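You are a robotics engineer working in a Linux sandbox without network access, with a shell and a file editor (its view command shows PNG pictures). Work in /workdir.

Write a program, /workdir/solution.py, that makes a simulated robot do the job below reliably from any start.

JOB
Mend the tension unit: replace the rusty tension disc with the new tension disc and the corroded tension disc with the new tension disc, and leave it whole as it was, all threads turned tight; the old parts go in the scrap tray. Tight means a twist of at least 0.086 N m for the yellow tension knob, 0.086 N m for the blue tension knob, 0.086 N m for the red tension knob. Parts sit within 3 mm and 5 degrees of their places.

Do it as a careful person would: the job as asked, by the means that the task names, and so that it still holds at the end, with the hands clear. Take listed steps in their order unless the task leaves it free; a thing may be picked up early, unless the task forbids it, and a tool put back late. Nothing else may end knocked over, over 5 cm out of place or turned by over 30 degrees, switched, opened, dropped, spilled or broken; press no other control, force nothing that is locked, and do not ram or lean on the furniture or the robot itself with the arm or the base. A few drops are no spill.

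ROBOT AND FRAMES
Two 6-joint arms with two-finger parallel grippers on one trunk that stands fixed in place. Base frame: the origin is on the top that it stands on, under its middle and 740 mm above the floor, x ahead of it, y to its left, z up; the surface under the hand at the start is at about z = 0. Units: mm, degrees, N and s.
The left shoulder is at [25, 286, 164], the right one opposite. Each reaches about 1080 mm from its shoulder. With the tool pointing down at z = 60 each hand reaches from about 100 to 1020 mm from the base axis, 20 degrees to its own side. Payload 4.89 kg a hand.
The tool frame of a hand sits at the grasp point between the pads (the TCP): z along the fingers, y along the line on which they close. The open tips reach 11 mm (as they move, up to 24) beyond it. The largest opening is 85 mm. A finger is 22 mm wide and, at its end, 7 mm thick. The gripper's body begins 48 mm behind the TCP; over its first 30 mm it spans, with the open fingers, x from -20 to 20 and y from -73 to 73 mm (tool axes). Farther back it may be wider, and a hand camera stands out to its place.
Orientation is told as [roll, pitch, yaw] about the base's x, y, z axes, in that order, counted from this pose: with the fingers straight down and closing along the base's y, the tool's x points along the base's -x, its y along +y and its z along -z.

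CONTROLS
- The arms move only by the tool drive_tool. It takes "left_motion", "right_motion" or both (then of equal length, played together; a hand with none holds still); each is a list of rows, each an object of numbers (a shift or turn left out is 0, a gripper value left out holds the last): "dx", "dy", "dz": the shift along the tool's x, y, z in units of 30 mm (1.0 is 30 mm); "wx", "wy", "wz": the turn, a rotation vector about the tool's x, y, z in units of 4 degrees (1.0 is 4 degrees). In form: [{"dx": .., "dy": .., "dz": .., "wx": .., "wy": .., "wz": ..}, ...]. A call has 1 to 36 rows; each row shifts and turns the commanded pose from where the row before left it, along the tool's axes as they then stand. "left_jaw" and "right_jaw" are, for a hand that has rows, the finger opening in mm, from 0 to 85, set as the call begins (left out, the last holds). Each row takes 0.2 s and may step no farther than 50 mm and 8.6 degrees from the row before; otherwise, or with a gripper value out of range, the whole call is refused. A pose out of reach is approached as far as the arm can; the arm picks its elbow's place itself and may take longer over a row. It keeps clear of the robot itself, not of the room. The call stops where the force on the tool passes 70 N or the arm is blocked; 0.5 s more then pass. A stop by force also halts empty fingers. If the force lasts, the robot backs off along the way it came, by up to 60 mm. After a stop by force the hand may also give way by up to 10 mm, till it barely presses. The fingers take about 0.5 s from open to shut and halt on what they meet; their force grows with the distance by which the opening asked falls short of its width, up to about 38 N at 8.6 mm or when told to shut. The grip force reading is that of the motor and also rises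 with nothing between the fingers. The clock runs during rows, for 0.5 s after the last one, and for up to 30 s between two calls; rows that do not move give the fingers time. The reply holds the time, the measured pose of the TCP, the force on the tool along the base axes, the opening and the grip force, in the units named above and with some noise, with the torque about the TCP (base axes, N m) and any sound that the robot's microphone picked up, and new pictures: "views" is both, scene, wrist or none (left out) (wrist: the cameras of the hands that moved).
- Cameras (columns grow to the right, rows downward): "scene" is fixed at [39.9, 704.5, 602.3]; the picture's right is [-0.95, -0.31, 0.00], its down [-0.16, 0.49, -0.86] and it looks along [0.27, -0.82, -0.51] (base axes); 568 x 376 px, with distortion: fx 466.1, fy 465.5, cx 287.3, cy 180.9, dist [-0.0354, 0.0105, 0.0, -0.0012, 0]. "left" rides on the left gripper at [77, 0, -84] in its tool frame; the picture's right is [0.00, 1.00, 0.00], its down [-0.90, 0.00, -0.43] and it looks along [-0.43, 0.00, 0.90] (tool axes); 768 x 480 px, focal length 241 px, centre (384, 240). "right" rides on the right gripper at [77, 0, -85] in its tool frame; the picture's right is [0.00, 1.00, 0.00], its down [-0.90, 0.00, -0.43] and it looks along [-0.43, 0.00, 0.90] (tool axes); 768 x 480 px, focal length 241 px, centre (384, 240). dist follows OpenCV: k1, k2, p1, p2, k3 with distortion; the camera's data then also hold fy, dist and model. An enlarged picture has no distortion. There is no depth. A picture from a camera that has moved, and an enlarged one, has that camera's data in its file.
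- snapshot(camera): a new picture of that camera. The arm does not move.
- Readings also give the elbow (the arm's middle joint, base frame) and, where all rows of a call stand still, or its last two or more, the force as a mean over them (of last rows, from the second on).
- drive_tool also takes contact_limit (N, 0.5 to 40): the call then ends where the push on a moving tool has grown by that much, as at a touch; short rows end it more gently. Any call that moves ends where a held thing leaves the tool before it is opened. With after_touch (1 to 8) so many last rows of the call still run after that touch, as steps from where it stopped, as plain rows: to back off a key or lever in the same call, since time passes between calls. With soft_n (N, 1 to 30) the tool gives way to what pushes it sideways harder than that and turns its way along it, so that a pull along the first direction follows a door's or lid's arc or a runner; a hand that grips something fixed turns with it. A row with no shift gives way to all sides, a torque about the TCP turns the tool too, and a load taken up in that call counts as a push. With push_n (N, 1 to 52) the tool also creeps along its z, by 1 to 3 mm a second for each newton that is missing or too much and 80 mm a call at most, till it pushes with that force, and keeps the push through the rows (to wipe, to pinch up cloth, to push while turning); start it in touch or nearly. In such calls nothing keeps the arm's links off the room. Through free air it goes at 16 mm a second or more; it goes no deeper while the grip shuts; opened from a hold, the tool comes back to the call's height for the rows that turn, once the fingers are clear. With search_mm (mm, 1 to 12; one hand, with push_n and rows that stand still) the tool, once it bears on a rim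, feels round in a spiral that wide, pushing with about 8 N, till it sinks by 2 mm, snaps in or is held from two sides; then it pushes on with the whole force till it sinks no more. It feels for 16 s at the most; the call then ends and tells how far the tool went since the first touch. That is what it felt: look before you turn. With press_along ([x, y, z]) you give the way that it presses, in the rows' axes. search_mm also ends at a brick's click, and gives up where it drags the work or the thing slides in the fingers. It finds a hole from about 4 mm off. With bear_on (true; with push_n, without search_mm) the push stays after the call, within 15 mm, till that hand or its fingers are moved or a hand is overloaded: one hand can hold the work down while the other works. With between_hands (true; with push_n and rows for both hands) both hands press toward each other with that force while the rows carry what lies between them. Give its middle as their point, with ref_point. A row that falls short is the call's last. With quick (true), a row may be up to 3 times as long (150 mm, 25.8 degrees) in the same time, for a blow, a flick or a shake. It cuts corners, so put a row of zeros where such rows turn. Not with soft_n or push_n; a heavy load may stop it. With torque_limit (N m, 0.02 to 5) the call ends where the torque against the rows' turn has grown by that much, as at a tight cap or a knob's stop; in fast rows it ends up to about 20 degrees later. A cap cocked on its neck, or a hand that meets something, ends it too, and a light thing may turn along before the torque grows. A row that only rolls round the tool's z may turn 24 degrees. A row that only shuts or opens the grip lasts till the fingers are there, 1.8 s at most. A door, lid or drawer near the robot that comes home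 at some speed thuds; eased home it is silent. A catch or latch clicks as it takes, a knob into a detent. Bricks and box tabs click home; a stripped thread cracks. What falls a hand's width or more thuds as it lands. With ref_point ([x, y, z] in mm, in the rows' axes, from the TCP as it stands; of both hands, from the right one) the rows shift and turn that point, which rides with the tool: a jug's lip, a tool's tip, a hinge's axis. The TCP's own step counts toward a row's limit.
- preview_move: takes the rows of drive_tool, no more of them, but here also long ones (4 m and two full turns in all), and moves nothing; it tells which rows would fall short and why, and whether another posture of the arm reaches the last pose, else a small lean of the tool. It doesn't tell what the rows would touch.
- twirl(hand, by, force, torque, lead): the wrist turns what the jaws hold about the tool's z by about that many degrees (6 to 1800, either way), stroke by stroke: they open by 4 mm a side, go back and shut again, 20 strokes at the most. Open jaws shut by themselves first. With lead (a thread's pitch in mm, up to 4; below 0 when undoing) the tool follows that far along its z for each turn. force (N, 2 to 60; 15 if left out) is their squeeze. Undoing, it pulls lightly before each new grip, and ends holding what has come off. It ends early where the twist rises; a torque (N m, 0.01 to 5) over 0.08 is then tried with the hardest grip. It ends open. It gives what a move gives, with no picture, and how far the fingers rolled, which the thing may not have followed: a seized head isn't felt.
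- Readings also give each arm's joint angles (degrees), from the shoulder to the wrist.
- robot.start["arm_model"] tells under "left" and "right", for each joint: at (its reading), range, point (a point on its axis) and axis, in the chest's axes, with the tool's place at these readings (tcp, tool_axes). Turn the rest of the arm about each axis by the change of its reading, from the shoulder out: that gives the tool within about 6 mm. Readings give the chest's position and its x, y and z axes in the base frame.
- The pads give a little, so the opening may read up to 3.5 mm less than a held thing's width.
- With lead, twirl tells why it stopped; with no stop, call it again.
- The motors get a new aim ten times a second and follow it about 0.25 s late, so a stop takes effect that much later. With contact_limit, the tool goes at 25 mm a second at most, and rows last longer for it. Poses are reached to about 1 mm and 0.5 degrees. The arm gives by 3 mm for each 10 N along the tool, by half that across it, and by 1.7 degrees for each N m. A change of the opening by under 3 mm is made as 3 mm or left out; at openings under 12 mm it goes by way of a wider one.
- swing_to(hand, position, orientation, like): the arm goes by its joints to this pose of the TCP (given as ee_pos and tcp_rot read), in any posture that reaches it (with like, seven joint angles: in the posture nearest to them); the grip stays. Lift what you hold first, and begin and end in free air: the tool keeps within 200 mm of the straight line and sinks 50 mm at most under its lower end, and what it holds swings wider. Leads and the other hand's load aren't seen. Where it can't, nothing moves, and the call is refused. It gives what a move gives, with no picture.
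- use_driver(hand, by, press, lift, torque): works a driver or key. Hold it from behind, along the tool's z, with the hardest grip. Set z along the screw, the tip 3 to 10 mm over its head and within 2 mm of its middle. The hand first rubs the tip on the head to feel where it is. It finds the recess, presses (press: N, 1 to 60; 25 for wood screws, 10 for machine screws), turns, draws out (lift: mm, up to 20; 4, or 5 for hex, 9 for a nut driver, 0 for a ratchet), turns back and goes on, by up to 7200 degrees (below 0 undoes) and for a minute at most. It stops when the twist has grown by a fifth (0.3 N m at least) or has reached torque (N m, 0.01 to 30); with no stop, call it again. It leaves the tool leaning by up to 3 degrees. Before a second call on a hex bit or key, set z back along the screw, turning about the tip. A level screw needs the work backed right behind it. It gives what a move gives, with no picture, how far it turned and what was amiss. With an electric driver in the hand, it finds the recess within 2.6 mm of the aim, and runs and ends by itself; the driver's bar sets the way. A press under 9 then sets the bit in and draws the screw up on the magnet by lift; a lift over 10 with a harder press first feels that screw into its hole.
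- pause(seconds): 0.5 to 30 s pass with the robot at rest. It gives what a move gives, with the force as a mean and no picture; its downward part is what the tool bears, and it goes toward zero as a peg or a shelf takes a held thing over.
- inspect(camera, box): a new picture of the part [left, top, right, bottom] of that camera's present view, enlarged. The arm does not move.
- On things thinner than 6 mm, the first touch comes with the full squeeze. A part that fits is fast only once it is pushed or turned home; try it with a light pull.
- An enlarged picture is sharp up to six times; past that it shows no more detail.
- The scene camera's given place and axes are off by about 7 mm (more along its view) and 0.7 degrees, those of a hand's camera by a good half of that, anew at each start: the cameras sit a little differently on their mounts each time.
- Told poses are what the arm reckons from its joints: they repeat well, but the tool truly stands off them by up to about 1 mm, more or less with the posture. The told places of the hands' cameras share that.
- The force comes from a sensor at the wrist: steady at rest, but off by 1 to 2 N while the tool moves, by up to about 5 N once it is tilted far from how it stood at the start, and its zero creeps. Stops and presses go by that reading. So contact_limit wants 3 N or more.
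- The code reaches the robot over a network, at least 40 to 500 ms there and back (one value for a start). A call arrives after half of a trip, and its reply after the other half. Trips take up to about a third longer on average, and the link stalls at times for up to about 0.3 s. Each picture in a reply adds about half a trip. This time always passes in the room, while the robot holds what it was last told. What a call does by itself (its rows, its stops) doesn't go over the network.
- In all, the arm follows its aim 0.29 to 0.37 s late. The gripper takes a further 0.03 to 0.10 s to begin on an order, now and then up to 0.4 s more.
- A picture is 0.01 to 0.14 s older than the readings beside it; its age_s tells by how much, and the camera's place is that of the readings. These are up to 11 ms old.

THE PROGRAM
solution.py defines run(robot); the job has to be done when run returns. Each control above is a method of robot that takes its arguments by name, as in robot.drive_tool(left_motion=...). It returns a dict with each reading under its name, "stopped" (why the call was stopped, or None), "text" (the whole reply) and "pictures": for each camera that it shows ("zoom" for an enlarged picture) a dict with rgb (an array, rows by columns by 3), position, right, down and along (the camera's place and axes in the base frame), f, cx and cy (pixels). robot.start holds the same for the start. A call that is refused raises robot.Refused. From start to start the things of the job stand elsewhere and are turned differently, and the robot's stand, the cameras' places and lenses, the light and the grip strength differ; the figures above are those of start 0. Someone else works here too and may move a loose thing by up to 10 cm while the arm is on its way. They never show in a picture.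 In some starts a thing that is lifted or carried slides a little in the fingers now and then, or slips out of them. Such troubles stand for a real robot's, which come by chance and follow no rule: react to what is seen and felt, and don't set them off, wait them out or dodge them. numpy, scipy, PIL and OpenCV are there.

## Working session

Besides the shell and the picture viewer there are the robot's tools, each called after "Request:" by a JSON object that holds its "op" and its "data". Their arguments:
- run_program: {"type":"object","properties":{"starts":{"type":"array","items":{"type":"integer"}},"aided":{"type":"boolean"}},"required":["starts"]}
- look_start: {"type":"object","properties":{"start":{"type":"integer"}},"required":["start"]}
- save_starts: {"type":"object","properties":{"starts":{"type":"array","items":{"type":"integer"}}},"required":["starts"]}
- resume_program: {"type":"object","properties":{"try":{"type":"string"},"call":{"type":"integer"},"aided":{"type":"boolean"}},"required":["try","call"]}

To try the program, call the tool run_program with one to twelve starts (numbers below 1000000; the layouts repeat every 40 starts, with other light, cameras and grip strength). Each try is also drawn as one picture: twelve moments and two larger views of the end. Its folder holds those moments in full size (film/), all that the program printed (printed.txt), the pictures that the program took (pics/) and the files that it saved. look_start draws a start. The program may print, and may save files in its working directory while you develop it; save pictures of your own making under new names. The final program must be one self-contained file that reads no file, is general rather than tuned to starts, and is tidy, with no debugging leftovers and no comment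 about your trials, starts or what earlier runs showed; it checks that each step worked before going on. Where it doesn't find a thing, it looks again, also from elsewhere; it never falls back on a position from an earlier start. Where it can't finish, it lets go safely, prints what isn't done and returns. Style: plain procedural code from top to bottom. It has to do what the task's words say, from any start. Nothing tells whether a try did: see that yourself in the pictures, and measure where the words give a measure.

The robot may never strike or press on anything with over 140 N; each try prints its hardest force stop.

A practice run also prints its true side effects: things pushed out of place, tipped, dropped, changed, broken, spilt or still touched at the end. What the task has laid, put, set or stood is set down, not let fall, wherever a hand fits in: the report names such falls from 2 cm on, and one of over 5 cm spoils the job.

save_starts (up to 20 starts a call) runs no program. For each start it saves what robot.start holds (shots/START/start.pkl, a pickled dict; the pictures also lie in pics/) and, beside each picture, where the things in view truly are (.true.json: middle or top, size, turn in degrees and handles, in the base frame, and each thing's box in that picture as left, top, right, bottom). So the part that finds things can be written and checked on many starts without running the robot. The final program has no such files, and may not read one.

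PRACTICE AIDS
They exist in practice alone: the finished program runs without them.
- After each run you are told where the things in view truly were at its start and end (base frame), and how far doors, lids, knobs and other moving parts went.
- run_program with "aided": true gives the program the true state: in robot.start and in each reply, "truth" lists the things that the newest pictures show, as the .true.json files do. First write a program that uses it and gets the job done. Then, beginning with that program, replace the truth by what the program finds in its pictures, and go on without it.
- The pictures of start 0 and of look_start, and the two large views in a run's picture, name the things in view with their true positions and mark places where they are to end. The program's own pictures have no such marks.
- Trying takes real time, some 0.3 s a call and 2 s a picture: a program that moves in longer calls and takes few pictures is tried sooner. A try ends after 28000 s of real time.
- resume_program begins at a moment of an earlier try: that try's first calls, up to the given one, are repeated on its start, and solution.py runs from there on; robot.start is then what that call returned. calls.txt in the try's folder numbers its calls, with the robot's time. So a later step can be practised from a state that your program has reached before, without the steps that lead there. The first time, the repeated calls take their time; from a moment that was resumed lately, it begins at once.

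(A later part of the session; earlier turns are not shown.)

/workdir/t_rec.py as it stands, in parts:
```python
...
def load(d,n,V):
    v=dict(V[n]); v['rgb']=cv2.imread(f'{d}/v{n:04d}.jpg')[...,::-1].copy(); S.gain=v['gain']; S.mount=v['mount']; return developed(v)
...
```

Request:
{"op": "run_program", "data": {"starts": [0,3,6,9], "aided": true}}

```text
start 0: the program ran to its end; ended at 343 s after 216 calls; force stops 0; side effects: none; picture: runs/021_start0/film.png
truly, at the start (base frame, mm): tension disc middle [320.0, -160.0, 23.0], turned -90.0 degrees; tension disc middle [220.0, 75.0, 59.0], turned -90.0 degrees; tension spring middle [220.0, 75.0, 70.0], turned -90.0 degrees; tension disc middle [220.0, 10.0, 59.0], turned -90.0 degrees; tension spring middle [220.0, 10.0, 70.0], turned -90.0 degrees; tension disc middle [320.0, -230.0, 23.0], turned -90.0 degrees; tension disc middle [220.0, -55.0, 59.0], turned -90.0 degrees; tension spring middle [220.0, -55.0, 70.0], turned -90.0 degrees; yellow tension knob middle [220.0, 75.0, 87.0], turned -90.0 degrees; blue tension knob middle [220.0, 10.0, 87.0], turned -90.0 degrees; red tension knob middle [220.0, -55.0, 87.0], turned -90.0 degrees; rusty tension disc middle [220.0, 75.0, 55.0], turned -90.0 degrees; tray top [240.0, 225.0, 13.0], turned 0.0 degrees; tension unit leaflet middle [536.0, 122.0, 133.0], turned -94.0 degrees; scrap tray middle [240.0, 225.0, 20.0], turned 0.0 degrees; repair board middle [260.0, 10.0, 15.0], turned -90.0 degrees
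truly, at the end (base frame, mm): tension disc middle [220.0, 75.0, 59.0], turned -90.0 degrees; tension spring middle [336.0, -37.0, 18.0], turned -96.0 degrees; tension disc middle [220.0, 10.0, 55.0], turned -90.0 degrees; tension disc middle [220.0, 10.0, 59.0], turned -90.0 degrees; tension spring middle [220.0, 10.0, 70.0], turned -90.0 degrees; tension disc middle [220.0, -55.0, 59.0], turned -90.0 degrees; tension spring middle [220.0, -55.0, 70.0], turned -90.0 degrees; yellow tension knob middle [333.0, 10.0, 17.0], turned 130.0 degrees; blue tension knob middle [220.0, 10.0, 87.0], turned -90.0 degrees; red tension knob middle [220.0, -55.0, 87.0], turned -90.0 degrees; rusty tension disc middle [220.0, 75.0, 55.0], turned -90.0 degrees; corroded tension disc middle [220.0, -55.0, 55.0], turned -90.0 degrees; tray top [240.0, 225.0, 13.0], turned 0.0 degrees; repair board middle [260.0, 10.0, 15.0], turned -90.0 degrees; tension bracket middle [220.0, 10.0, 50.0], turned -90.0 degrees; tension unit leaflet middle [536.0, 122.0, 133.0], turned -94.0 degrees
Stopped: the right hand did not reach [320. -61.  68.] (out of reach). Not done: replacing the rusty disc, replacing the corroded disc, checking that all knobs are tight.

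start 3: the program ran to its end; ended at 708 s after 397 calls; force stops 0; side effects: none; picture: runs/021_start3/film.png
truly, at the start (base frame, mm): tension disc middle [420.0, -110.0, 23.0], turned -90.0 degrees; tension disc middle [320.0, 125.0, 59.0], turned -90.0 degrees; tension spring middle [320.0, 125.0, 70.0], turned -90.0 degrees; tension disc middle [320.0, 60.0, 55.0], turned -90.0 degrees; tension disc middle [320.0, 60.0, 59.0], turned -90.0 degrees; tension spring middle [320.0, 60.0, 70.0], turned -90.0 degrees; tension disc middle [420.0, -180.0, 23.0], turned -90.0 degrees; tension disc middle [320.0, -5.0, 59.0], turned -90.0 degrees; tension spring middle [320.0, -5.0, 70.0], turned -90.0 degrees; yellow tension knob middle [320.0, 125.0, 87.0], turned -90.0 degrees; blue tension knob middle [320.0, 60.0, 87.0], turned -90.0 degrees; red tension knob middle [320.0, -5.0, 87.0], turned -90.0 degrees; rusty tension disc middle [320.0, 125.0, 55.0], turned -90.0 degrees; corroded tension disc middle [320.0, -5.0, 55.0], turned -90.0 degrees; tray top [340.0, 275.0, 13.0], turned 0.0 degrees; tension unit leaflet middle [632.0, 130.0, 133.0], turned -89.0 degrees
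truly, at the end (base frame, mm): tension disc middle [420.0, -110.0, 23.0], turned -90.0 degrees; tension disc middle [319.0, 125.0, 59.0], turned -91.0 degrees; tension spring middle [320.0, 125.0, 70.0], turned -103.0 degrees; tension disc middle [319.0, 60.0, 55.0], turned -91.0 degrees; tension disc middle [319.0, 60.0, 59.0], turned -91.0 degrees; tension spring middle [319.0, 60.0, 70.0], turned -91.0 degrees; tension disc middle [420.0, -180.0, 23.0], turned -90.0 degrees; tension disc middle [318.0, -5.0, 59.0], turned -91.0 degrees; tension spring middle [318.0, -5.0, 70.0], turned -91.0 degrees; yellow tension knob middle [434.0, 60.0, 17.0], turned 137.0 degrees; blue tension knob middle [319.0, 60.0, 87.0], turned -91.0 degrees; red tension knob middle [318.0, -5.0, 87.0], turned -90.0 degrees; rusty tension disc middle [319.0, 125.0, 55.0], turned -91.0 degrees; corroded tension disc middle [318.0, -5.0, 55.0], turned -91.0 degrees; tray top [340.0, 275.0, 13.0], turned 0.0 degrees; tension bracket middle [319.0, 60.0, 50.0], turned -91.0 degrees
Stopped: test over. Not done: replacing the rusty disc, replacing the corroded disc, checking that all knobs are tight.

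start 6: the program ran to its end; ended at 894 s after 475 calls; force stops 0; side effects: none; picture: runs/021_start6/film.png
truly, at the start (base frame, mm): tension disc middle [320.0, -160.0, 23.0], turned -90.0 degrees; tension disc middle [220.0, 75.0, 59.0], turned -90.0 degrees; tension spring middle [220.0, 75.0, 70.0], turned -90.0 degrees; tension disc middle [220.0, 10.0, 55.0], turned -90.0 degrees; tension disc middle [220.0, 10.0, 59.0], turned -90.0 degrees; tension spring middle [220.0, 10.0, 70.0], turned -90.0 degrees; tension disc middle [320.0, -230.0, 23.0], turned -90.0 degrees; tension disc middle [220.0, -55.0, 59.0], turned -90.0 degrees; tension spring middle [220.0, -55.0, 70.0], turned -90.0 degrees; yellow tension knob middle [220.0, 75.0, 87.0], turned -90.0 degrees; blue tension knob middle [220.0, 10.0, 87.0], turned -90.0 degrees; red tension knob middle [220.0, -55.0, 87.0], turned -90.0 degrees; rusty tension disc middle [220.0, 75.0, 55.0], turned -90.0 degrees; tray top [240.0, 225.0, 13.0], turned 0.0 degrees; tension unit leaflet middle [541.0, 21.0, 133.0], turned -90.0 degrees; scrap tray middle [240.0, 225.0, 20.0], turned 0.0 degrees
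truly, at the end (base frame, mm): tension disc middle [320.0, -160.0, 23.0], turned -90.0 degrees; tension disc middle [238.0, 33.0, 59.0], turned -87.0 degrees; tension spring middle [222.0, 105.0, 17.0], turned -36.0 degrees; tension disc middle [242.0, -33.0, 55.0], turned -87.0 degrees; tension disc middle [242.0, -33.0, 59.0], turned -87.0 degrees; tension spring middle [242.0, -33.0, 70.0], turned -87.0 degrees; tension disc middle [320.0, -230.0, 23.0], turned -90.0 degrees; tension disc middle [245.0, -98.0, 59.0], turned -87.0 degrees; tension spring middle [245.0, -98.0, 70.0], turned -87.0 degrees; yellow tension knob middle [333.0, 9.0, 17.0], turned 130.0 degrees; blue tension knob middle [242.0, -33.0, 87.0], turned -96.0 degrees; red tension knob middle [245.0, -98.0, 87.0], turned -93.0 degrees; rusty tension disc middle [238.0, 33.0, 55.0], turned -87.0 degrees; corroded tension disc middle [245.0, -98.0, 55.0], turned -87.0 degrees; tray top [240.0, 225.0, 13.0], turned 0.0 degrees; tension bracket middle [242.0, -33.0, 50.0], turned -87.0 degrees
Stopped: the yellow post's spring would not go onto its post. Not done: replacing the rusty disc, replacing the corroded disc, checking that all knobs are tight.

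start 9: the program ran to its end; ended at 742 s after 407 calls; force stops 0; side effects: none; picture: runs/021_start9/film.png
truly, at the start (base frame, mm): tension disc middle [420.0, -60.0, 23.0], turned -90.0 degrees; tension disc middle [320.0, 175.0, 59.0], turned -90.0 degrees; tension spring middle [320.0, 175.0, 70.0], turned -90.0 degrees; tension disc middle [320.0, 110.0, 55.0], turned -90.0 degrees; tension disc middle [320.0, 110.0, 59.0], turned -90.0 degrees; tension spring middle [320.0, 110.0, 70.0], turned -90.0 degrees; tension disc middle [420.0, -130.0, 23.0], turned -90.0 degrees; tension disc middle [320.0, 45.0, 59.0], turned -90.0 degrees; tension spring middle [320.0, 45.0, 70.0], turned -90.0 degrees; yellow tension knob middle [320.0, 175.0, 87.0], turned -90.0 degrees; blue tension knob middle [320.0, 110.0, 87.0], turned -90.0 degrees; red tension knob middle [320.0, 45.0, 87.0], turned -90.0 degrees; rusty tension disc middle [320.0, 175.0, 55.0], turned -90.0 degrees; corroded tension disc middle [320.0, 45.0, 55.0], turned -90.0 degrees; tray top [340.0, 325.0, 13.0], turned 0.0 degrees; tension unit leaflet middle [619.0, 96.0, 133.0], turned -90.0 degrees
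truly, at the end (base frame, mm): tension disc middle [420.0, -60.0, 23.0], turned -90.0 degrees; tension disc middle [320.0, 175.0, 59.0], turned -90.0 degrees; tension spring middle [320.0, 175.0, 70.0], turned 106.0 degrees; tension disc middle [320.0, 110.0, 55.0], turned -90.0 degrees; tension disc middle [320.0, 110.0, 59.0], turned -90.0 degrees; tension spring middle [320.0, 110.0, 70.0], turned -90.0 degrees; tension disc middle [420.0, -130.0, 23.0], turned -90.0 degrees; tension disc middle [320.0, 45.0, 59.0], turned -90.0 degrees; tension spring middle [320.0, 45.0, 70.0], turned -90.0 degrees; yellow tension knob middle [433.0, 111.0, 17.0], turned 133.0 degrees; blue tension knob middle [320.0, 110.0, 87.0], turned -90.0 degrees; red tension knob middle [320.0, 45.0, 87.0], turned -90.0 degrees; rusty tension disc middle [320.0, 175.0, 55.0], turned -90.0 degrees; corroded tension disc middle [320.0, 45.0, 55.0], turned -90.0 degrees; tray top [340.0, 325.0, 13.0], turned 0.0 degrees; tension bracket middle [320.0, 110.0, 50.0], turned -90.0 degrees
Stopped: test over. Not done: replacing the rusty disc, replacing the corroded disc, checking that all knobs are tight.
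```

```bash
cd /workdir; for s in 0 3 6 9; do echo "== $s"; grep -nE "TEST|tip_over|Lost|Trouble|> pick|SOUND|reach_for|roomiest" runs/021_start$s/log.txt | sed -E 's/offset=[^}]*//; s/name=yellow post.s //' | cut -c1-170 | awk '/TEST topple 0/{f=1} f' | head -48; done
```

```text
== 0
96:TEST topple 0
97:> pick({spring, top=[219.3, 75.83, 79.74], axis=[0.0, 0.0, 1.0], }) t=187.4
98:  reach_for({spring, top=[219.3, 75.83, 79.74], axis=[0.0, 0.0, 1.0], }, 14.000) = True
113:TEST found {spring, top=[332.17, -49.88, 27.55], axis=[0.42, -0.91, 0.0], }
114:> pick({spring, top=[332.17, -49.88, 27.55], axis=[0.42, -0.91, 0.0], }) t=235.7
115:  roomiest_grip({spring, top=[332.17, -49.88, 27.55], axis=[0.42, -0.91, 0.0], }, []) = [-110, 6]
116:  reach_for({spring, top=[332.17, -49.88, 27.55], axis=[0.42, -0.91, 0.0], }, 14.000) = True
118:> tip_over({spring, top=[332.17, -49.88, 27.55], axis=[0.42, -0.91, 0.0], }) t=254.9
130:> pick({spring, top=[336.18, -61.38, 27.12], axis=[-0.0, -0.0, 1.0], }) t=284.1
131:  roomiest_grip({spring, top=[336.18, -61.38, 27.12], axis=[-0.0, -0.0, 1.0], }, []) = [0, 0]
132:  reach_for({spring, top=[336.18, -61.38, 27.12], axis=[-0.0, -0.0, 1.0], }, 14.000) = True
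143:TEST parked {spring, top=[330.81, -46.64, 27.55], axis=[0.0, 0.0, 1.0], }
144:TEST topple 1
145:> pick({spring, top=[330.81, -46.64, 27.55], axis=[0.0, 0.0, 1.0], }) t=311.3
146:  roomiest_grip({spring, top=[330.81, -46.64, 27.55], axis=[0.0, 0.0, 1.0], }, []) = [0, 0]
148:  reach_for({spring, top=[330.79, -46.87, 27.55], axis=[0.0, 0.0, 1.0], }, 14.000) = True
== 3
96:TEST topple 0
97:> pick({spring, top=[320.26, 124.89, 79.24], axis=[0.0, 0.0, 1.0], }) t=194.1
98:  reach_for({spring, top=[320.26, 124.89, 79.24], axis=[0.0, 0.0, 1.0], }, 14.000) = True
113:TEST found {spring, top=[432.06, -2.43, 27.25], axis=[0.12, -0.99, 0.0], }
114:> pick({spring, top=[432.06, -2.43, 27.25], axis=[0.12, -0.99, 0.0], }) t=244.1
115:  roomiest_grip({spring, top=[432.06, -2.43, 27.25], axis=[0.12, -0.99, 0.0], }, []) = [-100, 6]
116:  reach_for({spring, top=[432.06, -2.43, 27.25], axis=[0.12, -0.99, 0.0], }, 14.000) = True
118:> tip_over({spring, top=[432.06, -2.43, 27.25], axis=[0.12, -0.99, 0.0], }) t=266.0
130:> pick({spring, top=[427.08, -14.42, 27.89], axis=[0.0, 0.0, 1.0], }) t=295.9
131:  roomiest_grip({spring, top=[427.08, -14.42, 27.89], axis=[0.0, 0.0, 1.0], }, []) = [0, 0]
132:  reach_for({spring, top=[427.08, -14.42, 27.89], axis=[0.0, 0.0, 1.0], }, 14.000) = True
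143:TEST parked {spring, top=[431.74, 2.17, 27.25], axis=[0.0, 0.0, 1.0], }
144:TEST topple 1
145:> pick({spring, top=[431.74, 2.17, 27.25], axis=[0.0, 0.0, 1.0], }) t=324.2
146:  roomiest_grip({spring, top=[431.74, 2.17, 27.25], axis=[0.0, 0.0, 1.0], }, []) = [0, 0]
148:  reach_for({spring, top=[431.6, 2.14, 27.25], axis=[0.0, 0.0, 1.0], }, 14.000) = True
163:TEST found {spring, top=[391.53, -39.07, 27.25], axis=[0.73, 0.69, 0.0], }
164:TEST flipped
165:> pick({spring, top=[391.53, -39.07, 27.25], axis=[-0.73, -0.69, -0.0], }) t=365.3
166:  roomiest_grip({spring, top=[391.53, -39.07, 27.25], axis=[-0.73, -0.69, -0.0], }, []) = [-40, 0]
167:  reach_for({spring, top=[391.53, -39.07, 27.25], axis=[-0.73, -0.69, -0.0], }, 14.000) = True
169:> tip_over({spring, top=[391.53, -39.07, 27.25], axis=[-0.73, -0.69, -0.0], }) t=384.7
181:> pick({spring, top=[429.09, -10.74, 27.97], axis=[-0.01, -0.0, -1.0], }) t=415.5
182:  roomiest_grip({spring, top=[429.09, -10.74, 27.97], axis=[-0.01, -0.0, -1.0], }, []) = [0, 0]
183:  reach_for({spring, top=[429.09, -10.74, 27.97], axis=[-0.01, -0.0, -1.0], }, 14.000) = True
185:> tip_over({spring, top=[429.09, -10.74, 27.97], axis=[-0.01, -0.0, -1.0], }) t=434.7
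199:> pick({spring, top=[431.17, -1.54, 27.25], axis=[-0.06, 1.0, -0.0], }) t=463.0
200:  roomiest_grip({spring, top=[431.17, -1.54, 27.25], axis=[-0.06, 1.0, -0.0], }, []) = [90, 6]
201:  reach_for({spring, top=[431.17, -1.54, 27.25], axis=[-0.06, 1.0, -0.0], }, 14.000) = True
203:> tip_over({spring, top=[431.17, -1.54, 27.25], axis=[-0.06, 1.0, -0.0], }) t=478.8
215:> pick({spring, top=[430.01, -6.02, 27.18], axis=[0.01, 0.0, 1.0], }) t=508.6
216:  roomiest_grip({spring, top=[430.01, -6.02, 27.18], axis=[0.01, 0.0, 1.0], }, []) = [0, 0]
217:  reach_for({spring, top=[430.01, -6.02, 27.18], axis=[0.01, 0.0, 1.0], }, 14.000) = True
228:TEST parked {spring, top=[431.5, 2.28, 27.25], axis=[0.0, 0.0, 1.0], }
229:TEST topple 2
230:> pick({spring, top=[431.5, 2.28, 27.25], axis=[0.0, 0.0, 1.0], }) t=537.3
231:  roomiest_grip({spring, top=[431.5, 2.28, 27.25], axis=[0.0, 0.0, 1.0], }, []) = [0, 0]
233:  reach_for({spring, top=[431.57, 2.09, 27.25], axis=[0.0, 0.0, 1.0], }, 14.000) = True
248:TEST found {spring, top=[435.2, -1.11, 27.25], axis=[0.9, -0.44, 0.0], }
249:> pick({spring, top=[435.2, -1.11, 27.25], axis=[0.9, -0.44, 0.0], }) t=582.9
250:  roomiest_grip({spring, top=[435.2, -1.11, 27.25], axis=[0.9, -0.44, 0.0], }, []) = [-150, 6]
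251:  reach_for({spring, top=[435.2, -1.11, 27.25], axis=[0.9, -0.44, 0.0], }, 14.000) = True
253:> tip_over({spring, top=[435.2, -1.11, 27.25], axis=[0.9, -0.44, 0.0], }) t=604.5
265:> pick({spring, top=[437.09, -14.65, 27.97], axis=[-0.0, -0.0, 1.0], }) t=635.4
266:  roomiest_grip({spring, top=[437.09, -14.65, 27.97], axis=[-0.0, -0.0, 1.0], }, []) = [0, 0]
267:  reach_for({spring, top=[437.09, -14.65, 27.97], axis=[-0.0, -0.0, 1.0], }, 14.000) = True
278:TEST parked {spring, top=[431.85, 1.86, 27.25], axis=[0.0, 0.0, 1.0], }
279:> pick({spring, top=[431.85, 1.86, 27.25], axis=[0.0, 0.0, 1.0], }) t=662.8
== 6
96:TEST topple 0
97:> pick({spring, top=[219.1, 75.48, 79.44], axis=[0.0, 0.0, 1.0], }) t=230.6
98:  reach_for({spring, top=[219.1, 75.48, 79.44], axis=[0.0, 0.0, 1.0], }, 14.000) = True
113:TEST found {spring, top=[329.86, 58.66, 27.44], axis=[-0.81, -0.58, -0.0], }
114:> pick({spring, top=[329.86, 58.66, 27.44], axis=[-0.81, -0.58, -0.0], }) t=282.7
115:  roomiest_grip({spring, top=[329.86, 58.66, 27.44], axis=[-0.81, -0.58, -0.0], }, []) = [-40, 6]
116:  reach_for({spring, top=[329.86, 58.66, 27.44], axis=[-0.81, -0.58, -0.0], }, 14.000) = True
118:> tip_over({spring, top=[329.86, 58.66, 27.44], axis=[-0.81, -0.58, -0.0], }) t=303.6
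130:> pick({spring, top=[334.07, 50.41, 27.94], axis=[0.01, 0.0, 1.0], }) t=333.9
131:  roomiest_grip({spring, top=[334.07, 50.41, 27.94], axis=[0.01, 0.0, 1.0], }, []) = [0, 0]
132:  reach_for({spring, top=[334.07, 50.41, 27.94], axis=[0.01, 0.0, 1.0], }, 14.000) = True
143:TEST parked {spring, top=[332.61, 68.09, 28.08], axis=[0.0, 0.0, 1.0], }
144:TEST topple 1
145:> pick({spring, top=[332.61, 68.09, 28.08], axis=[0.0, 0.0, 1.0], }) t=367.2
146:  roomiest_grip({spring, top=[332.61, 68.09, 28.08], axis=[0.0, 0.0, 1.0], }, []) = [0, 0]
148:  reach_for({spring, top=[332.56, 68.14, 28.08], axis=[0.0, 0.0, 1.0], }, 14.000) = True
164:TEST found {spring, top=[319.74, 72.13, 27.44], axis=[-0.87, -0.5, -0.0], }
165:TEST flipped
166:> pick({spring, top=[319.74, 72.13, 27.44], axis=[0.87, 0.5, 0.0], }) t=419.9
167:  roomiest_grip({spring, top=[319.74, 72.13, 27.44], axis=[0.87, 0.5, 0.0], }, []) = [-200, 6]
168:  reach_for({spring, top=[319.74, 72.13, 27.44], axis=[0.87, 0.5, 0.0], }, 14.000) = True
170:> tip_over({spring, top=[319.74, 72.13, 27.44], axis=[0.87, 0.5, 0.0], }) t=442.7
182:> pick({spring, top=[335.25, 57.12, 27.86], axis=[-0.0, -0.0, -1.0], }) t=477.0
183:  roomiest_grip({spring, top=[335.25, 57.12, 27.86], axis=[-0.0, -0.0, -1.0], }, []) = [0, 0]
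184:  reach_for({spring, top=[335.25, 57.12, 27.86], axis=[-0.0, -0.0, -1.0], }, 14.000) = True
186:> tip_over({spring, top=[335.25, 57.12, 27.86], axis=[-0.0, -0.0, -1.0], }) t=496.5
200:> pick({spring, top=[327.63, 62.1, 27.44], axis=[0.07, 1.0, 0.0], }) t=526.8
201:  roomiest_grip({spring, top=[327.63, 62.1, 27.44], axis=[0.07, 1.0, 0.0], }, []) = [90, 6]
202:  reach_for({spring, top=[327.63, 62.1, 27.44], axis=[0.07, 1.0, 0.0], }, 14.000) = True
204:> tip_over({spring, top=[327.63, 62.1, 27.44], axis=[0.07, 1.0, 0.0], }) t=548.4
216:> pick({spring, top=[335.22, 52.46, 28.17], axis=[0.01, -0.0, 1.0], }) t=580.1
217:  roomiest_grip({spring, top=[335.22, 52.46, 28.17], axis=[0.01, -0.0, 1.0], }, []) = [0, 0]
218:  reach_for({spring, top=[335.22, 52.46, 28.17], axis=[0.01, -0.0, 1.0], }, 14.000) = True
229:TEST parked {spring, top=[332.34, 68.46, 27.44], axis=[0.0, 0.0, 1.0], }
230:TEST topple 2
231:> pick({spring, top=[332.34, 68.46, 27.44], axis=[0.0, 0.0, 1.0], }) t=613.0
232:  roomiest_grip({spring, top=[332.34, 68.46, 27.44], axis=[0.0, 0.0, 1.0], }, []) = [0, 0]
234:  reach_for({spring, top=[332.53, 68.46, 27.44], axis=[0.0, 0.0, 1.0], }, 14.000) = True
250:TEST found {spring, top=[328.01, 65.97, 27.44], axis=[-0.81, -0.59, -0.0], }
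251:> pick({spring, top=[328.01, 65.97, 27.44], axis=[-0.81, -0.59, -0.0], }) t=668.5
252:  roomiest_grip({spring, top=[328.01, 65.97, 27.44], axis=[-0.81, -0.59, -0.0], }, []) = [-40, 6]
253:  reach_for({spring, top=[328.01, 65.97, 27.44], axis=[-0.81, -0.59, -0.0], }, 14.000) = True
255:> tip_over({spring, top=[328.01, 65.97, 27.44], axis=[-0.81, -0.59, -0.0], }) t=691.7
267:> pick({spring, top=[328.81, 52.84, 28.1], axis=[0.01, -0.0, 1.0], }) t=722.1
268:  roomiest_grip({spring, top=[328.81, 52.84, 28.1], axis=[0.01, -0.0, 1.0], }, []) = [0, 0]
269:  reach_for({spring, top=[328.81, 52.84, 28.1], axis=[0.01, -0.0, 1.0], }, 14.000) = True
280:TEST parked {spring, top=[332.4, 68.82, 27.44], axis=[0.0, 0.0, 1.0], }
281:> pick({spring, top=[332.4, 68.82, 27.44], axis=[0.0, 0.0, 1.0], }) t=753.9
== 9
96:TEST topple 0
97:> pick({spring, top=[319.94, 174.63, 78.64], axis=[0.0, 0.0, 1.0], }) t=208.0
98:  reach_for({spring, top=[319.94, 174.63, 78.64], axis=[0.0, 0.0, 1.0], }, 14.000) = True
113:TEST found {spring, top=[433.3, 49.33, 26.54], axis=[0.43, -0.9, 0.0], }
114:> pick({spring, top=[433.3, 49.33, 26.54], axis=[0.43, -0.9, 0.0], }) t=258.1
115:  roomiest_grip({spring, top=[433.3, 49.33, 26.54], axis=[0.43, -0.9, 0.0], }, []) = [-120, 6]
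116:  reach_for({spring, top=[433.3, 49.33, 26.54], axis=[0.43, -0.9, 0.0], }, 14.000) = True
118:> tip_over({spring, top=[433.3, 49.33, 26.54], axis=[0.43, -0.9, 0.0], }) t=277.5
130:> pick({spring, top=[436.39, 35.47, 27.45], axis=[0.0, -0.0, 1.0], }) t=308.1
131:  roomiest_grip({spring, top=[436.39, 35.47, 27.45], axis=[0.0, -0.0, 1.0], }, []) = [0, 0]
132:  reach_for({spring, top=[436.39, 35.47, 27.45], axis=[0.0, -0.0, 1.0], }, 14.000) = True
143:TEST parked {spring, top=[431.73, 52.33, 26.54], axis=[0.0, 0.0, 1.0], }
144:TEST topple 1
145:> pick({spring, top=[431.73, 52.33, 26.54], axis=[0.0, 0.0, 1.0], }) t=340.6
146:  roomiest_grip({spring, top=[431.73, 52.33, 26.54], axis=[0.0, 0.0, 1.0], }, []) = [0, 0]
148:  reach_for({spring, top=[431.73, 52.33, 26.54], axis=[0.0, 0.0, 1.0], }, 14.000) = True
163:TEST found {spring, top=[430.18, 46.43, 26.54], axis=[0.11, -0.99, 0.0], }
164:TEST flipped
165:> pick({spring, top=[430.18, 46.43, 26.54], axis=[-0.11, 0.99, -0.0], }) t=394.4
166:  roomiest_grip({spring, top=[430.18, 46.43, 26.54], axis=[-0.11, 0.99, -0.0], }, []) = [80, 6]
167:  reach_for({spring, top=[430.18, 46.43, 26.54], axis=[-0.11, 0.99, -0.0], }, 14.000) = True
169:> tip_over({spring, top=[430.18, 46.43, 26.54], axis=[-0.11, 0.99, -0.0], }) t=412.8
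181:> pick({spring, top=[431.0, 38.86, 26.95], axis=[-0.01, -0.0, -1.0], }) t=442.6
182:  roomiest_grip({spring, top=[431.0, 38.86, 26.95], axis=[-0.01, -0.0, -1.0], }, []) = [0, 0]
183:  reach_for({spring, top=[431.0, 38.86, 26.95], axis=[-0.01, -0.0, -1.0], }, 14.000) = True
185:> tip_over({spring, top=[431.0, 38.86, 26.95], axis=[-0.01, -0.0, -1.0], }) t=460.2
199:> pick({spring, top=[430.62, 55.75, 26.54], axis=[-0.01, 1.0, -0.0], }) t=489.0
200:  roomiest_grip({spring, top=[430.62, 55.75, 26.54], axis=[-0.01, 1.0, -0.0], }, []) = [90, 6]
201:  reach_for({spring, top=[430.62, 55.75, 26.54], axis=[-0.01, 1.0, -0.0], }, 14.000) = True
203:> tip_over({spring, top=[430.62, 55.75, 26.54], axis=[-0.01, 1.0, -0.0], }) t=509.2
215:> pick({spring, top=[430.92, 35.77, 27.01], axis=[0.01, -0.0, 1.0], }) t=539.4
216:  roomiest_grip({spring, top=[430.92, 35.77, 27.01], axis=[0.01, -0.0, 1.0], }, []) = [0, 0]
217:  reach_for({spring, top=[430.92, 35.77, 27.01], axis=[0.01, -0.0, 1.0], }, 14.000) = True
228:TEST parked {spring, top=[431.79, 51.94, 26.54], axis=[0.0, 0.0, 1.0], }
229:TEST topple 2
230:> pick({spring, top=[431.79, 51.94, 26.54], axis=[0.0, 0.0, 1.0], }) t=570.5
231:  roomiest_grip({spring, top=[431.79, 51.94, 26.54], axis=[0.0, 0.0, 1.0], }, []) = [0, 0]
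233:  reach_for({spring, top=[431.75, 51.97, 26.54], axis=[0.0, 0.0, 1.0], }, 14.000) = True
248:TEST found {spring, top=[425.07, 46.16, 26.54], axis=[-0.48, -0.87, -0.0], }
249:> pick({spring, top=[425.07, 46.16, 26.54], axis=[-0.48, -0.87, -0.0], }) t=619.2
250:  roomiest_grip({spring, top=[425.07, 46.16, 26.54], axis=[-0.48, -0.87, -0.0], }, []) = [-60, 6]
251:  reach_for({spring, top=[425.07, 46.16, 26.54], axis=[-0.48, -0.87, -0.0], }, 14.000) = True
253:> tip_over({spring, top=[425.07, 46.16, 26.54], axis=[-0.48, -0.87, -0.0], }) t=636.2
265:> pick({spring, top=[431.68, 37.13, 27.23], axis=[0.01, 0.0, 1.0], }) t=665.5
266:  roomiest_grip({spring, top=[431.68, 37.13, 27.23], axis=[0.01, 0.0, 1.0], }, []) = [0, 0]
267:  reach_for({spring, top=[431.68, 37.13, 27.23], axis=[0.01, 0.0, 1.0], }, 14.000) = True
278:TEST parked {spring, top=[431.31, 51.73, 26.54], axis=[0.0, 0.0, 1.0], }
279:> pick({spring, top=[431.31, 51.73, 26.54], axis=[0.0, 0.0, 1.0], }) t=694.8
```

```bash
cd /workdir && tail -12 runs/021_start0/log.txt | cut -c1-220; echo; sed -n '279,330p' runs/021_start6/log.txt | sed -E 's/name=yellow post.s //' | cut -c1-200; python3 - <<'E'
import pickle
for s in (6,3):
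    V=pickle.load(open(f'runs/021_start{s}/views.pkl','rb'))
    last=None
    for n in sorted(V):
        for t in V[n]['truth'] or []:
            if t['name']=='blue tension knob':
                c=[round(x) for x in t['centre']]
                if c!=last: print(s,n,c,[round(x) for x in V[n]['pose'][0]]); last=c
E
```

```text
    locate(view#200, spring, [330.2, -46.52, 27.55], 10) = {top=[330.81, -46.64, 27.55], axis=[-0.0, 0.0, 1.0], seen=0.938, score=0.820}
  set_down() = True
TEST parked {name=yellow post's spring, top=[330.81, -46.64, 27.55], axis=[0.0, 0.0, 1.0], offset=[0.6, 0.38, 9.07]}
TEST topple 1
> pick({name=yellow post's spring, top=[330.81, -46.64, 27.55], axis=[0.0, 0.0, 1.0], offset=[0.6, 0.38, 9.07]}) t=311.3
  roomiest_grip({name=yellow post's spring, top=[330.81, -46.64, 27.55], axis=[0.0, 0.0, 1.0], offset=[0.6, 0.38, 9.07]}, []) = [0, 0]
  locate(view#205, spring, [330.81, -46.64, 27.55], 10) = {top=[330.79, -46.87, 27.55], axis=[-0.0, 0.0, 1.0], seen=0.932, score=0.840}
  reach_for({name=yellow post's spring, top=[330.79, -46.87, 27.55], axis=[0.0, 0.0, 1.0], offset=[0.6, 0.38, 9.07]}, 14.000) = True
  . #210 t=327.6 [331.1, -47.0, 37.3] [0.0, 0.0, 0.0] F [-0.1, 0.2, 0.3] gap 16.4 
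> withdraw() t=335.1
  . #215 t=341.7 [320.3, -59.8, 60.2] [14.7, 53.9, -108.5] F [0.8, -0.6, 0.6] gap 26.5 
mount [ 0.8  -1.66  6.85 -0.09 -0.12  0.07] real 529

  set_down() = True
TEST parked {spring, top=[332.4, 68.82, 27.44], axis=[0.0, 0.0, 1.0], offset=[0.34, -0.08, 10.35]}
> pick({spring, top=[332.4, 68.82, 27.44], axis=[0.0, 0.0, 1.0], offset=[0.34, -0.08, 10.35]}) t=753.9
  roomiest_grip({spring, top=[332.4, 68.82, 27.44], axis=[0.0, 0.0, 1.0], offset=[0.34, -0.08, 10.35]}, []) = [0, 0]
  locate(view#392, spring, [332.4, 68.82, 27.44], 10) = {top=[332.66, 68.84, 27.44], axis=[-0.0, -0.0, 1.0], seen=0.964, score=0.848}
  reach_for({spring, top=[332.66, 68.84, 27.44], axis=[0.0, 0.0, 1.0], offset=[0.34, -0.08, 10.35]}, 14.000) = True
  . #399 t=775.3 [332.9, 68.7, 38.2] [0.0, 0.2, -0.2] F [1.1, -0.3, -0.3] gap 16.3 
> thread_on({spring, top=[332.66, 68.84, 27.44], axis=[0.0, 0.0, 1.0], offset=[0.21, 0.14, 10.76]}) t=775.3
  > look_in_hand({spring, top=[332.66, 68.84, 27.44], axis=[0.0, 0.0, 1.0], offset=[0.21, 0.14, 10.76]}) t=782.4
    locate(view#404, spring, [218.89, 75.61, 124.68], 10) = {top=[218.69, 75.39, 125.7], axis=[-0.01, -0.0, 1.0], seen=0.974, score=0.786}
  look_in_hand() = True
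  > look_in_hand({spring, top=[332.66, 68.84, 27.44], axis=[0.0, 0.0, 1.0], offset=[0.41, -0.09, 9.74]}) t=804.2
    locate(view#419, spring, [218.69, 75.39, 125.7], 10) = {top=[218.68, 75.39, 125.71], axis=[-0.01, -0.0, 1.0], seen=0.932, score=0.781}
  look_in_hand() = True
  > look_in_hand({spring, top=[332.66, 68.84, 27.44], axis=[0.0, 0.0, 1.0], offset=[0.42, -0.09, 9.73]}) t=826.2
    locate(view#434, spring, [218.68, 75.39, 125.71], 10) = {top=[218.67, 75.39, 125.69], axis=[-0.01, -0.0, 1.0], seen=0.938, score=0.777}
  look_in_hand() = True
  > look_in_hand({spring, top=[332.66, 68.84, 27.44], axis=[0.0, 0.0, 1.0], offset=[0.43, -0.08, 9.75]}) t=843.6
    locate(view#445, spring, [218.67, 75.39, 125.69], 10) = {top=[218.67, 75.39, 125.69], axis=[-0.01, -0.0, 1.0], seen=0.922, score=0.777}
  look_in_hand() = True
  > look_in_hand({spring, top=[332.66, 68.84, 27.44], axis=[0.0, 0.0, 1.0], offset=[0.43, -0.08, 9.75]}) t=865.5
    locate(view#460, spring, [218.67, 75.39, 125.69], 10) = {top=[218.67, 75.39, 125.67], axis=[-0.01, -0.0, 1.0], seen=0.922, score=0.782}
  look_in_hand() = True
! thread_on Trouble("the yellow post's spring would not go onto its post")
> withdraw() t=884.5
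  . #473 t=888.1 [219.8, 75.9, 63.6] [0.0, 0.3, -0.2] F [1.1, -0.5, 0.5] gap 16.3 stopped in row 14 (right hand): 
  . #474 t=889.8 [219.9, 75.9, 63.5] [0.0, 0.3, -0.2] F [1.6, -0.5, -0.5] gap 26.4 
mount [-1.51  2.69  5.89 -0.12 -0.25 -0.05] real 1231
6 3 [220, 10, 87] [300, 0, 270]
6 158 [219, 10, 87] [332, 69, 176]
6 225 [234, -19, 87] [330, 65, 174]
6 339 [242, -33, 87] [331, 65, 174]
3 3 [320, 60, 87] [299, 0, 270]
3 215 [319, 60, 87] [431, 3, 175]
```

View /workdir/runs/021_start6/film.png

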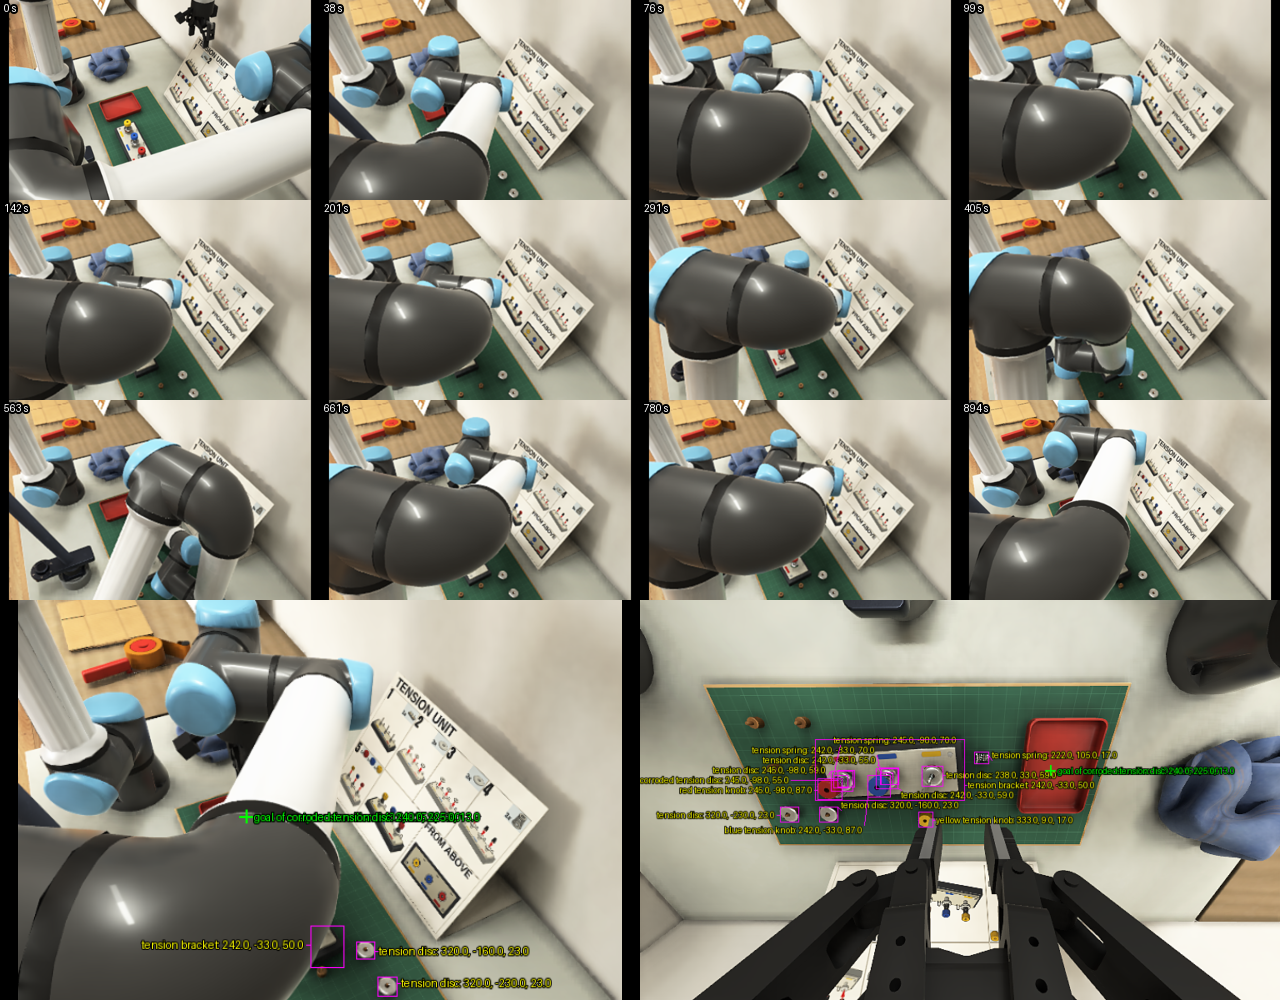

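```bash
cd /workdir; python3 - <<'E'
import pickle,re
for s in (6,3,9,0):
    V=pickle.load(open(f'runs/021_start{s}/views.pkl','rb'))
    L=open(f'runs/021_start{s}/log.txt').read().split('\n')
    ev=[]
    for i,l in enumerate(L):
        m=re.search(r'#(\d+) t=\S+ (\[.*?\]) (\[.*?\])',l)
        if m and abs(eval(m.group(3))[1])>20 and 'gap 2' in l: ev.append((int(m.group(1)),'pitched',m.group(2),m.group(3)))
    last=None
    for n in sorted(V):
        for t in V[n]['truth'] or []:
            if t['name']=='blue tension knob':
                c=[round(x) for x in t['centre']]
                if c!=last or ev and any(e[0]<n and e[1]=='pitched' and e[0]>lastn for e in ev): ev.append((n,'unit',c,''))
                last=c; lastn=n
    print('==',s)
    for e in sorted(ev): print(*e)
E
sed -n '285,312p' runs/021_start6/calls.txt | cut -c1-150
```

```text
== 6
3 unit [220, 10, 87] 
155 pitched [318.8, 56.3, 61.7] [-6.1, 58.6, -141.2]
158 unit [219, 10, 87] 
178 pitched [332.5, 51.3, 37.3] [-0.2, 56.8, -90.0]
181 unit [219, 10, 87] 
222 pitched [317.6, 59.5, 64.5] [2.5, 57.3, -149.0]
225 unit [234, -19, 87] 
245 pitched [332.8, 50.6, 36.6] [0.4, 57.4, -89.6]
248 unit [234, -19, 87] 
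267 pitched [331.8, 50.7, 31.8] [-0.3, 57.0, -90.1]
270 unit [234, -19, 87] 
290 pitched [331.9, 51.2, 37.7] [0.1, 57.4, -90.2]
293 unit [234, -19, 87] 
336 pitched [317.2, 58.1, 67.1] [0.7, 58.3, -143.2]
339 unit [242, -33, 87] 
361 pitched [333.2, 50.7, 37.8] [-0.4, 57.2, -90.1]
364 unit [242, -33, 87] 
== 3
3 unit [320, 60, 87] 
149 pitched [432.0, -14.4, 30.9] [-0.1, 59.8, -87.6]
152 unit [320, 60, 87] 
174 pitched [431.4, -15.3, 37.5] [0.5, 57.2, -89.5]
177 unit [320, 60, 87] 
212 pitched [420.9, -10.8, 67.1] [-0.9, 60.2, -135.4]
215 unit [319, 60, 87] 
236 pitched [431.8, -15.2, 31.6] [0.2, 57.3, -89.7]
239 unit [319, 60, 87] 
259 pitched [431.7, -15.7, 31.4] [0.0, 56.8, -89.7]
262 unit [319, 60, 87] 
278 pitched [431.5, -15.1, 37.3] [-0.2, 57.1, -90.2]
281 unit [319, 60, 87] 
321 pitched [445.6, -6.4, 31.1] [-0.1, 59.9, -30.4]
324 unit [319, 60, 87] 
345 pitched [431.0, -15.1, 38.3] [-0.1, 57.3, -89.6]
348 unit [319, 60, 87] 
== 9
3 unit [320, 110, 87] 
154 pitched [437.2, 36.5, 30.3] [-0.3, 60.0, -68.2]
157 unit [320, 110, 87] 
176 pitched [431.6, 34.1, 37.2] [0.2, 56.7, -89.8]
179 unit [320, 110, 87] 
226 pitched [431.6, 34.5, 30.2] [0.1, 60.0, -87.0]
229 unit [320, 110, 87] 
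247 pitched [431.6, 34.3, 36.2] [-0.4, 56.9, -90.4]
250 unit [320, 110, 87] 
268 pitched [431.0, 33.7, 31.0] [-0.1, 57.2, -90.0]
271 unit [320, 110, 87] 
291 pitched [431.2, 34.1, 36.8] [0.4, 56.8, -90.0]
294 unit [320, 110, 87] 
334 pitched [421.9, 37.1, 34.2] [-0.1, 60.1, -122.0]
337 unit [320, 110, 87] 
354 pitched [430.9, 34.3, 35.9] [0.4, 57.1, -89.6]
357 unit [320, 110, 87] 
== 0
3 unit [220, 10, 87] 
152 pitched [336.5, -62.2, 31.4] [-0.4, 60.0, -70.1]
155 unit [220, 10, 87] 
175 pitched [331.1, -63.7, 37.5] [-0.2, 57.1, -89.9]
178 unit [220, 10, 87] 
215 pitched [320.3, -59.8, 60.2] [14.7, 53.9, -108.5]
285 548.4 s drive_tool
286 549.9 s drive_tool
287 553.2 s drive_tool
288 557.9 s drive_tool
289 563.2 s drive_tool
290 564.9 s drive_tool
291 567.6 s drive_tool
292 572.4 s drive_tool
293 572.7 s inspect
294 575.9 s drive_tool
295 577.3 s drive_tool
296 577.6 s inspect
297 580.1 s drive_tool
298 580.4 s inspect
299 583.8 s drive_tool
300 585.0 s drive_tool
301 588.7 s drive_tool
302 589.8 s drive_tool
303 591.0 s drive_tool
304 592.1 s drive_tool
305 593.2 s drive_tool
306 594.3 s drive_tool
307 599.0 s drive_tool
308 600.7 s drive_tool
309 602.3 s drive_tool
310 603.5 s drive_tool
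311 603.8 s inspect
312 605.3 s drive_tool
```

```bash
cd /workdir && python3 - <<'E'
import pickle,numpy as np
s=pickle.load(open('shots/0/start.pkl','rb'))
print(s['arm_model']['right'])
E
ls runs/021_start6/film
```

```text
{'at': [3.07, -6.63, 0.0, 95.94, 89.42, 89.93, 3.08], 'range': [[-170.0, 170.0], [-95.0, 112.0], [0.0, 0.0], [2.0, 164.0], [-66.0, 273.0], [-170.0, 170.0], [-175.0, 175.0]], 'point': [[60.0, -420.0, 0.0], [52.6, -282.2, 0.0], [52.6, -282.2, 0.0], [10.7, -415.6, 422.2], [402.1, -394.6, 426.9], [395.3, -267.8, 426.9], [495.3, -262.3, 327.1]], 'axis': [[0.0, 0.0, 1.0], [-0.0536, 0.9986, 0.0], [0.0, 0.0, 0.0], [-0.0536, 0.9986, 0.0], [0.0536, -0.9986, 0.0], [-0.9986, -0.0536, -0.0018], [0.0018, 0.0013, -1.0]], 'slides': [False, False, False, False, False, False, False], 'tcp': [495.5, -262.2, 185.0], 'tool_axes': [[-1.0, 0.0002, -0.0018], [0.0002, 1.0, 0.0013], [0.0018, 0.0013, -1.0]]}
00_0s.png
01_38s.png
02_76s.png
03_99s.png
04_142s.png
05_201s.png
06_291s.png
07_405s.png
08_563s.png
09_661s.png
10_780s.png
11_894s.png
```

```bash
cd /workdir && ls runs | cut -d_ -f1 | uniq -c | tr '\n' ' '; echo; ls runs/020_start4 | grep -v '^v0'; python3 - <<'E'
import pickle,glob,numpy as np
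tot=0
for d in sorted(glob.glob('runs/*')):
    try: V=pickle.load(open(d+'/views.pkl','rb'))
    except Exception: continue
    last={}; any_=False
    for n in sorted(V):
        for t in V[n].get('truth') or []:
            any_=True
            if t['name'] in('blue tension knob','scrap tray','repair board','tension unit leaflet') and 'centre' in t:
                c=np.array(t['centre'])
                if t['name'] in last and np.linalg.norm(c-last[t['name']])>1.5: print(d,n,t['name'],last[t['name']].round(),c.round())
                last[t['name']]=c
    tot+=any_
print(tot)
E
```

```text
      1 003       1 004       1 005       1 006       1 007       1 008       1 009       6 010       1 011       1 012       2 013       1 014       1 015      12 016       1 017       1 018       6 019      12 020       4 021 
calls.txt
film
film.png
log.txt
pics
printed.txt
solution.py
states.pkl
v1025.jpg
v1028.jpg
v1030.jpg
v1058.jpg
v1061.jpg
v1063.jpg
views.pkl
runs/020_start10 204 scrap tray [240. 275.  20.] [240. 273.  20.]
runs/020_start14 168 scrap tray [340. 275.  20.] [340. 272.  20.]
runs/020_start14 191 scrap tray [340. 272.  20.] [330. 278.  20.]
runs/020_start14 225 scrap tray [330. 278.  20.] [339. 249.  20.]
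runs/020_start14 392 scrap tray [339. 249.  20.] [361. 239.  20.]
runs/020_start14 437 scrap tray [361. 239.  20.] [362. 242.  20.]
runs/020_start14 468 scrap tray [362. 242.  20.] [368. 248.  20.]
runs/020_start2 614 scrap tray [340. 275.  20.] [337. 275.  20.]
runs/020_start2 662 scrap tray [337. 275.  20.] [333. 280.  20.]
runs/020_start2 727 scrap tray [333. 280.  20.] [333. 283.  20.]
runs/020_start2 755 scrap tray [333. 283.  20.] [335. 292.  20.]
runs/020_start2 788 scrap tray [335. 292.  20.] [316. 258.  20.]
runs/020_start2 819 scrap tray [316. 258.  20.] [412. 201.  31.]
runs/020_start2 858 scrap tray [412. 201.  31.] [417. 200.  20.]
runs/020_start2 926 scrap tray [417. 200.  20.] [419. 200.  20.]
runs/020_start8 245 scrap tray [240. 226.  20.] [240. 224.  20.]
runs/020_start8 478 scrap tray [240. 222.  20.] [235. 207.  20.]
runs/020_start8 506 scrap tray [235. 207.  20.] [190. 264.  20.]
runs/021_start6 225 blue tension knob [219.  10.  87.] [234. -19.  87.]
runs/021_start6 339 blue tension knob [234. -19.  87.] [242. -33.  87.]
38
```

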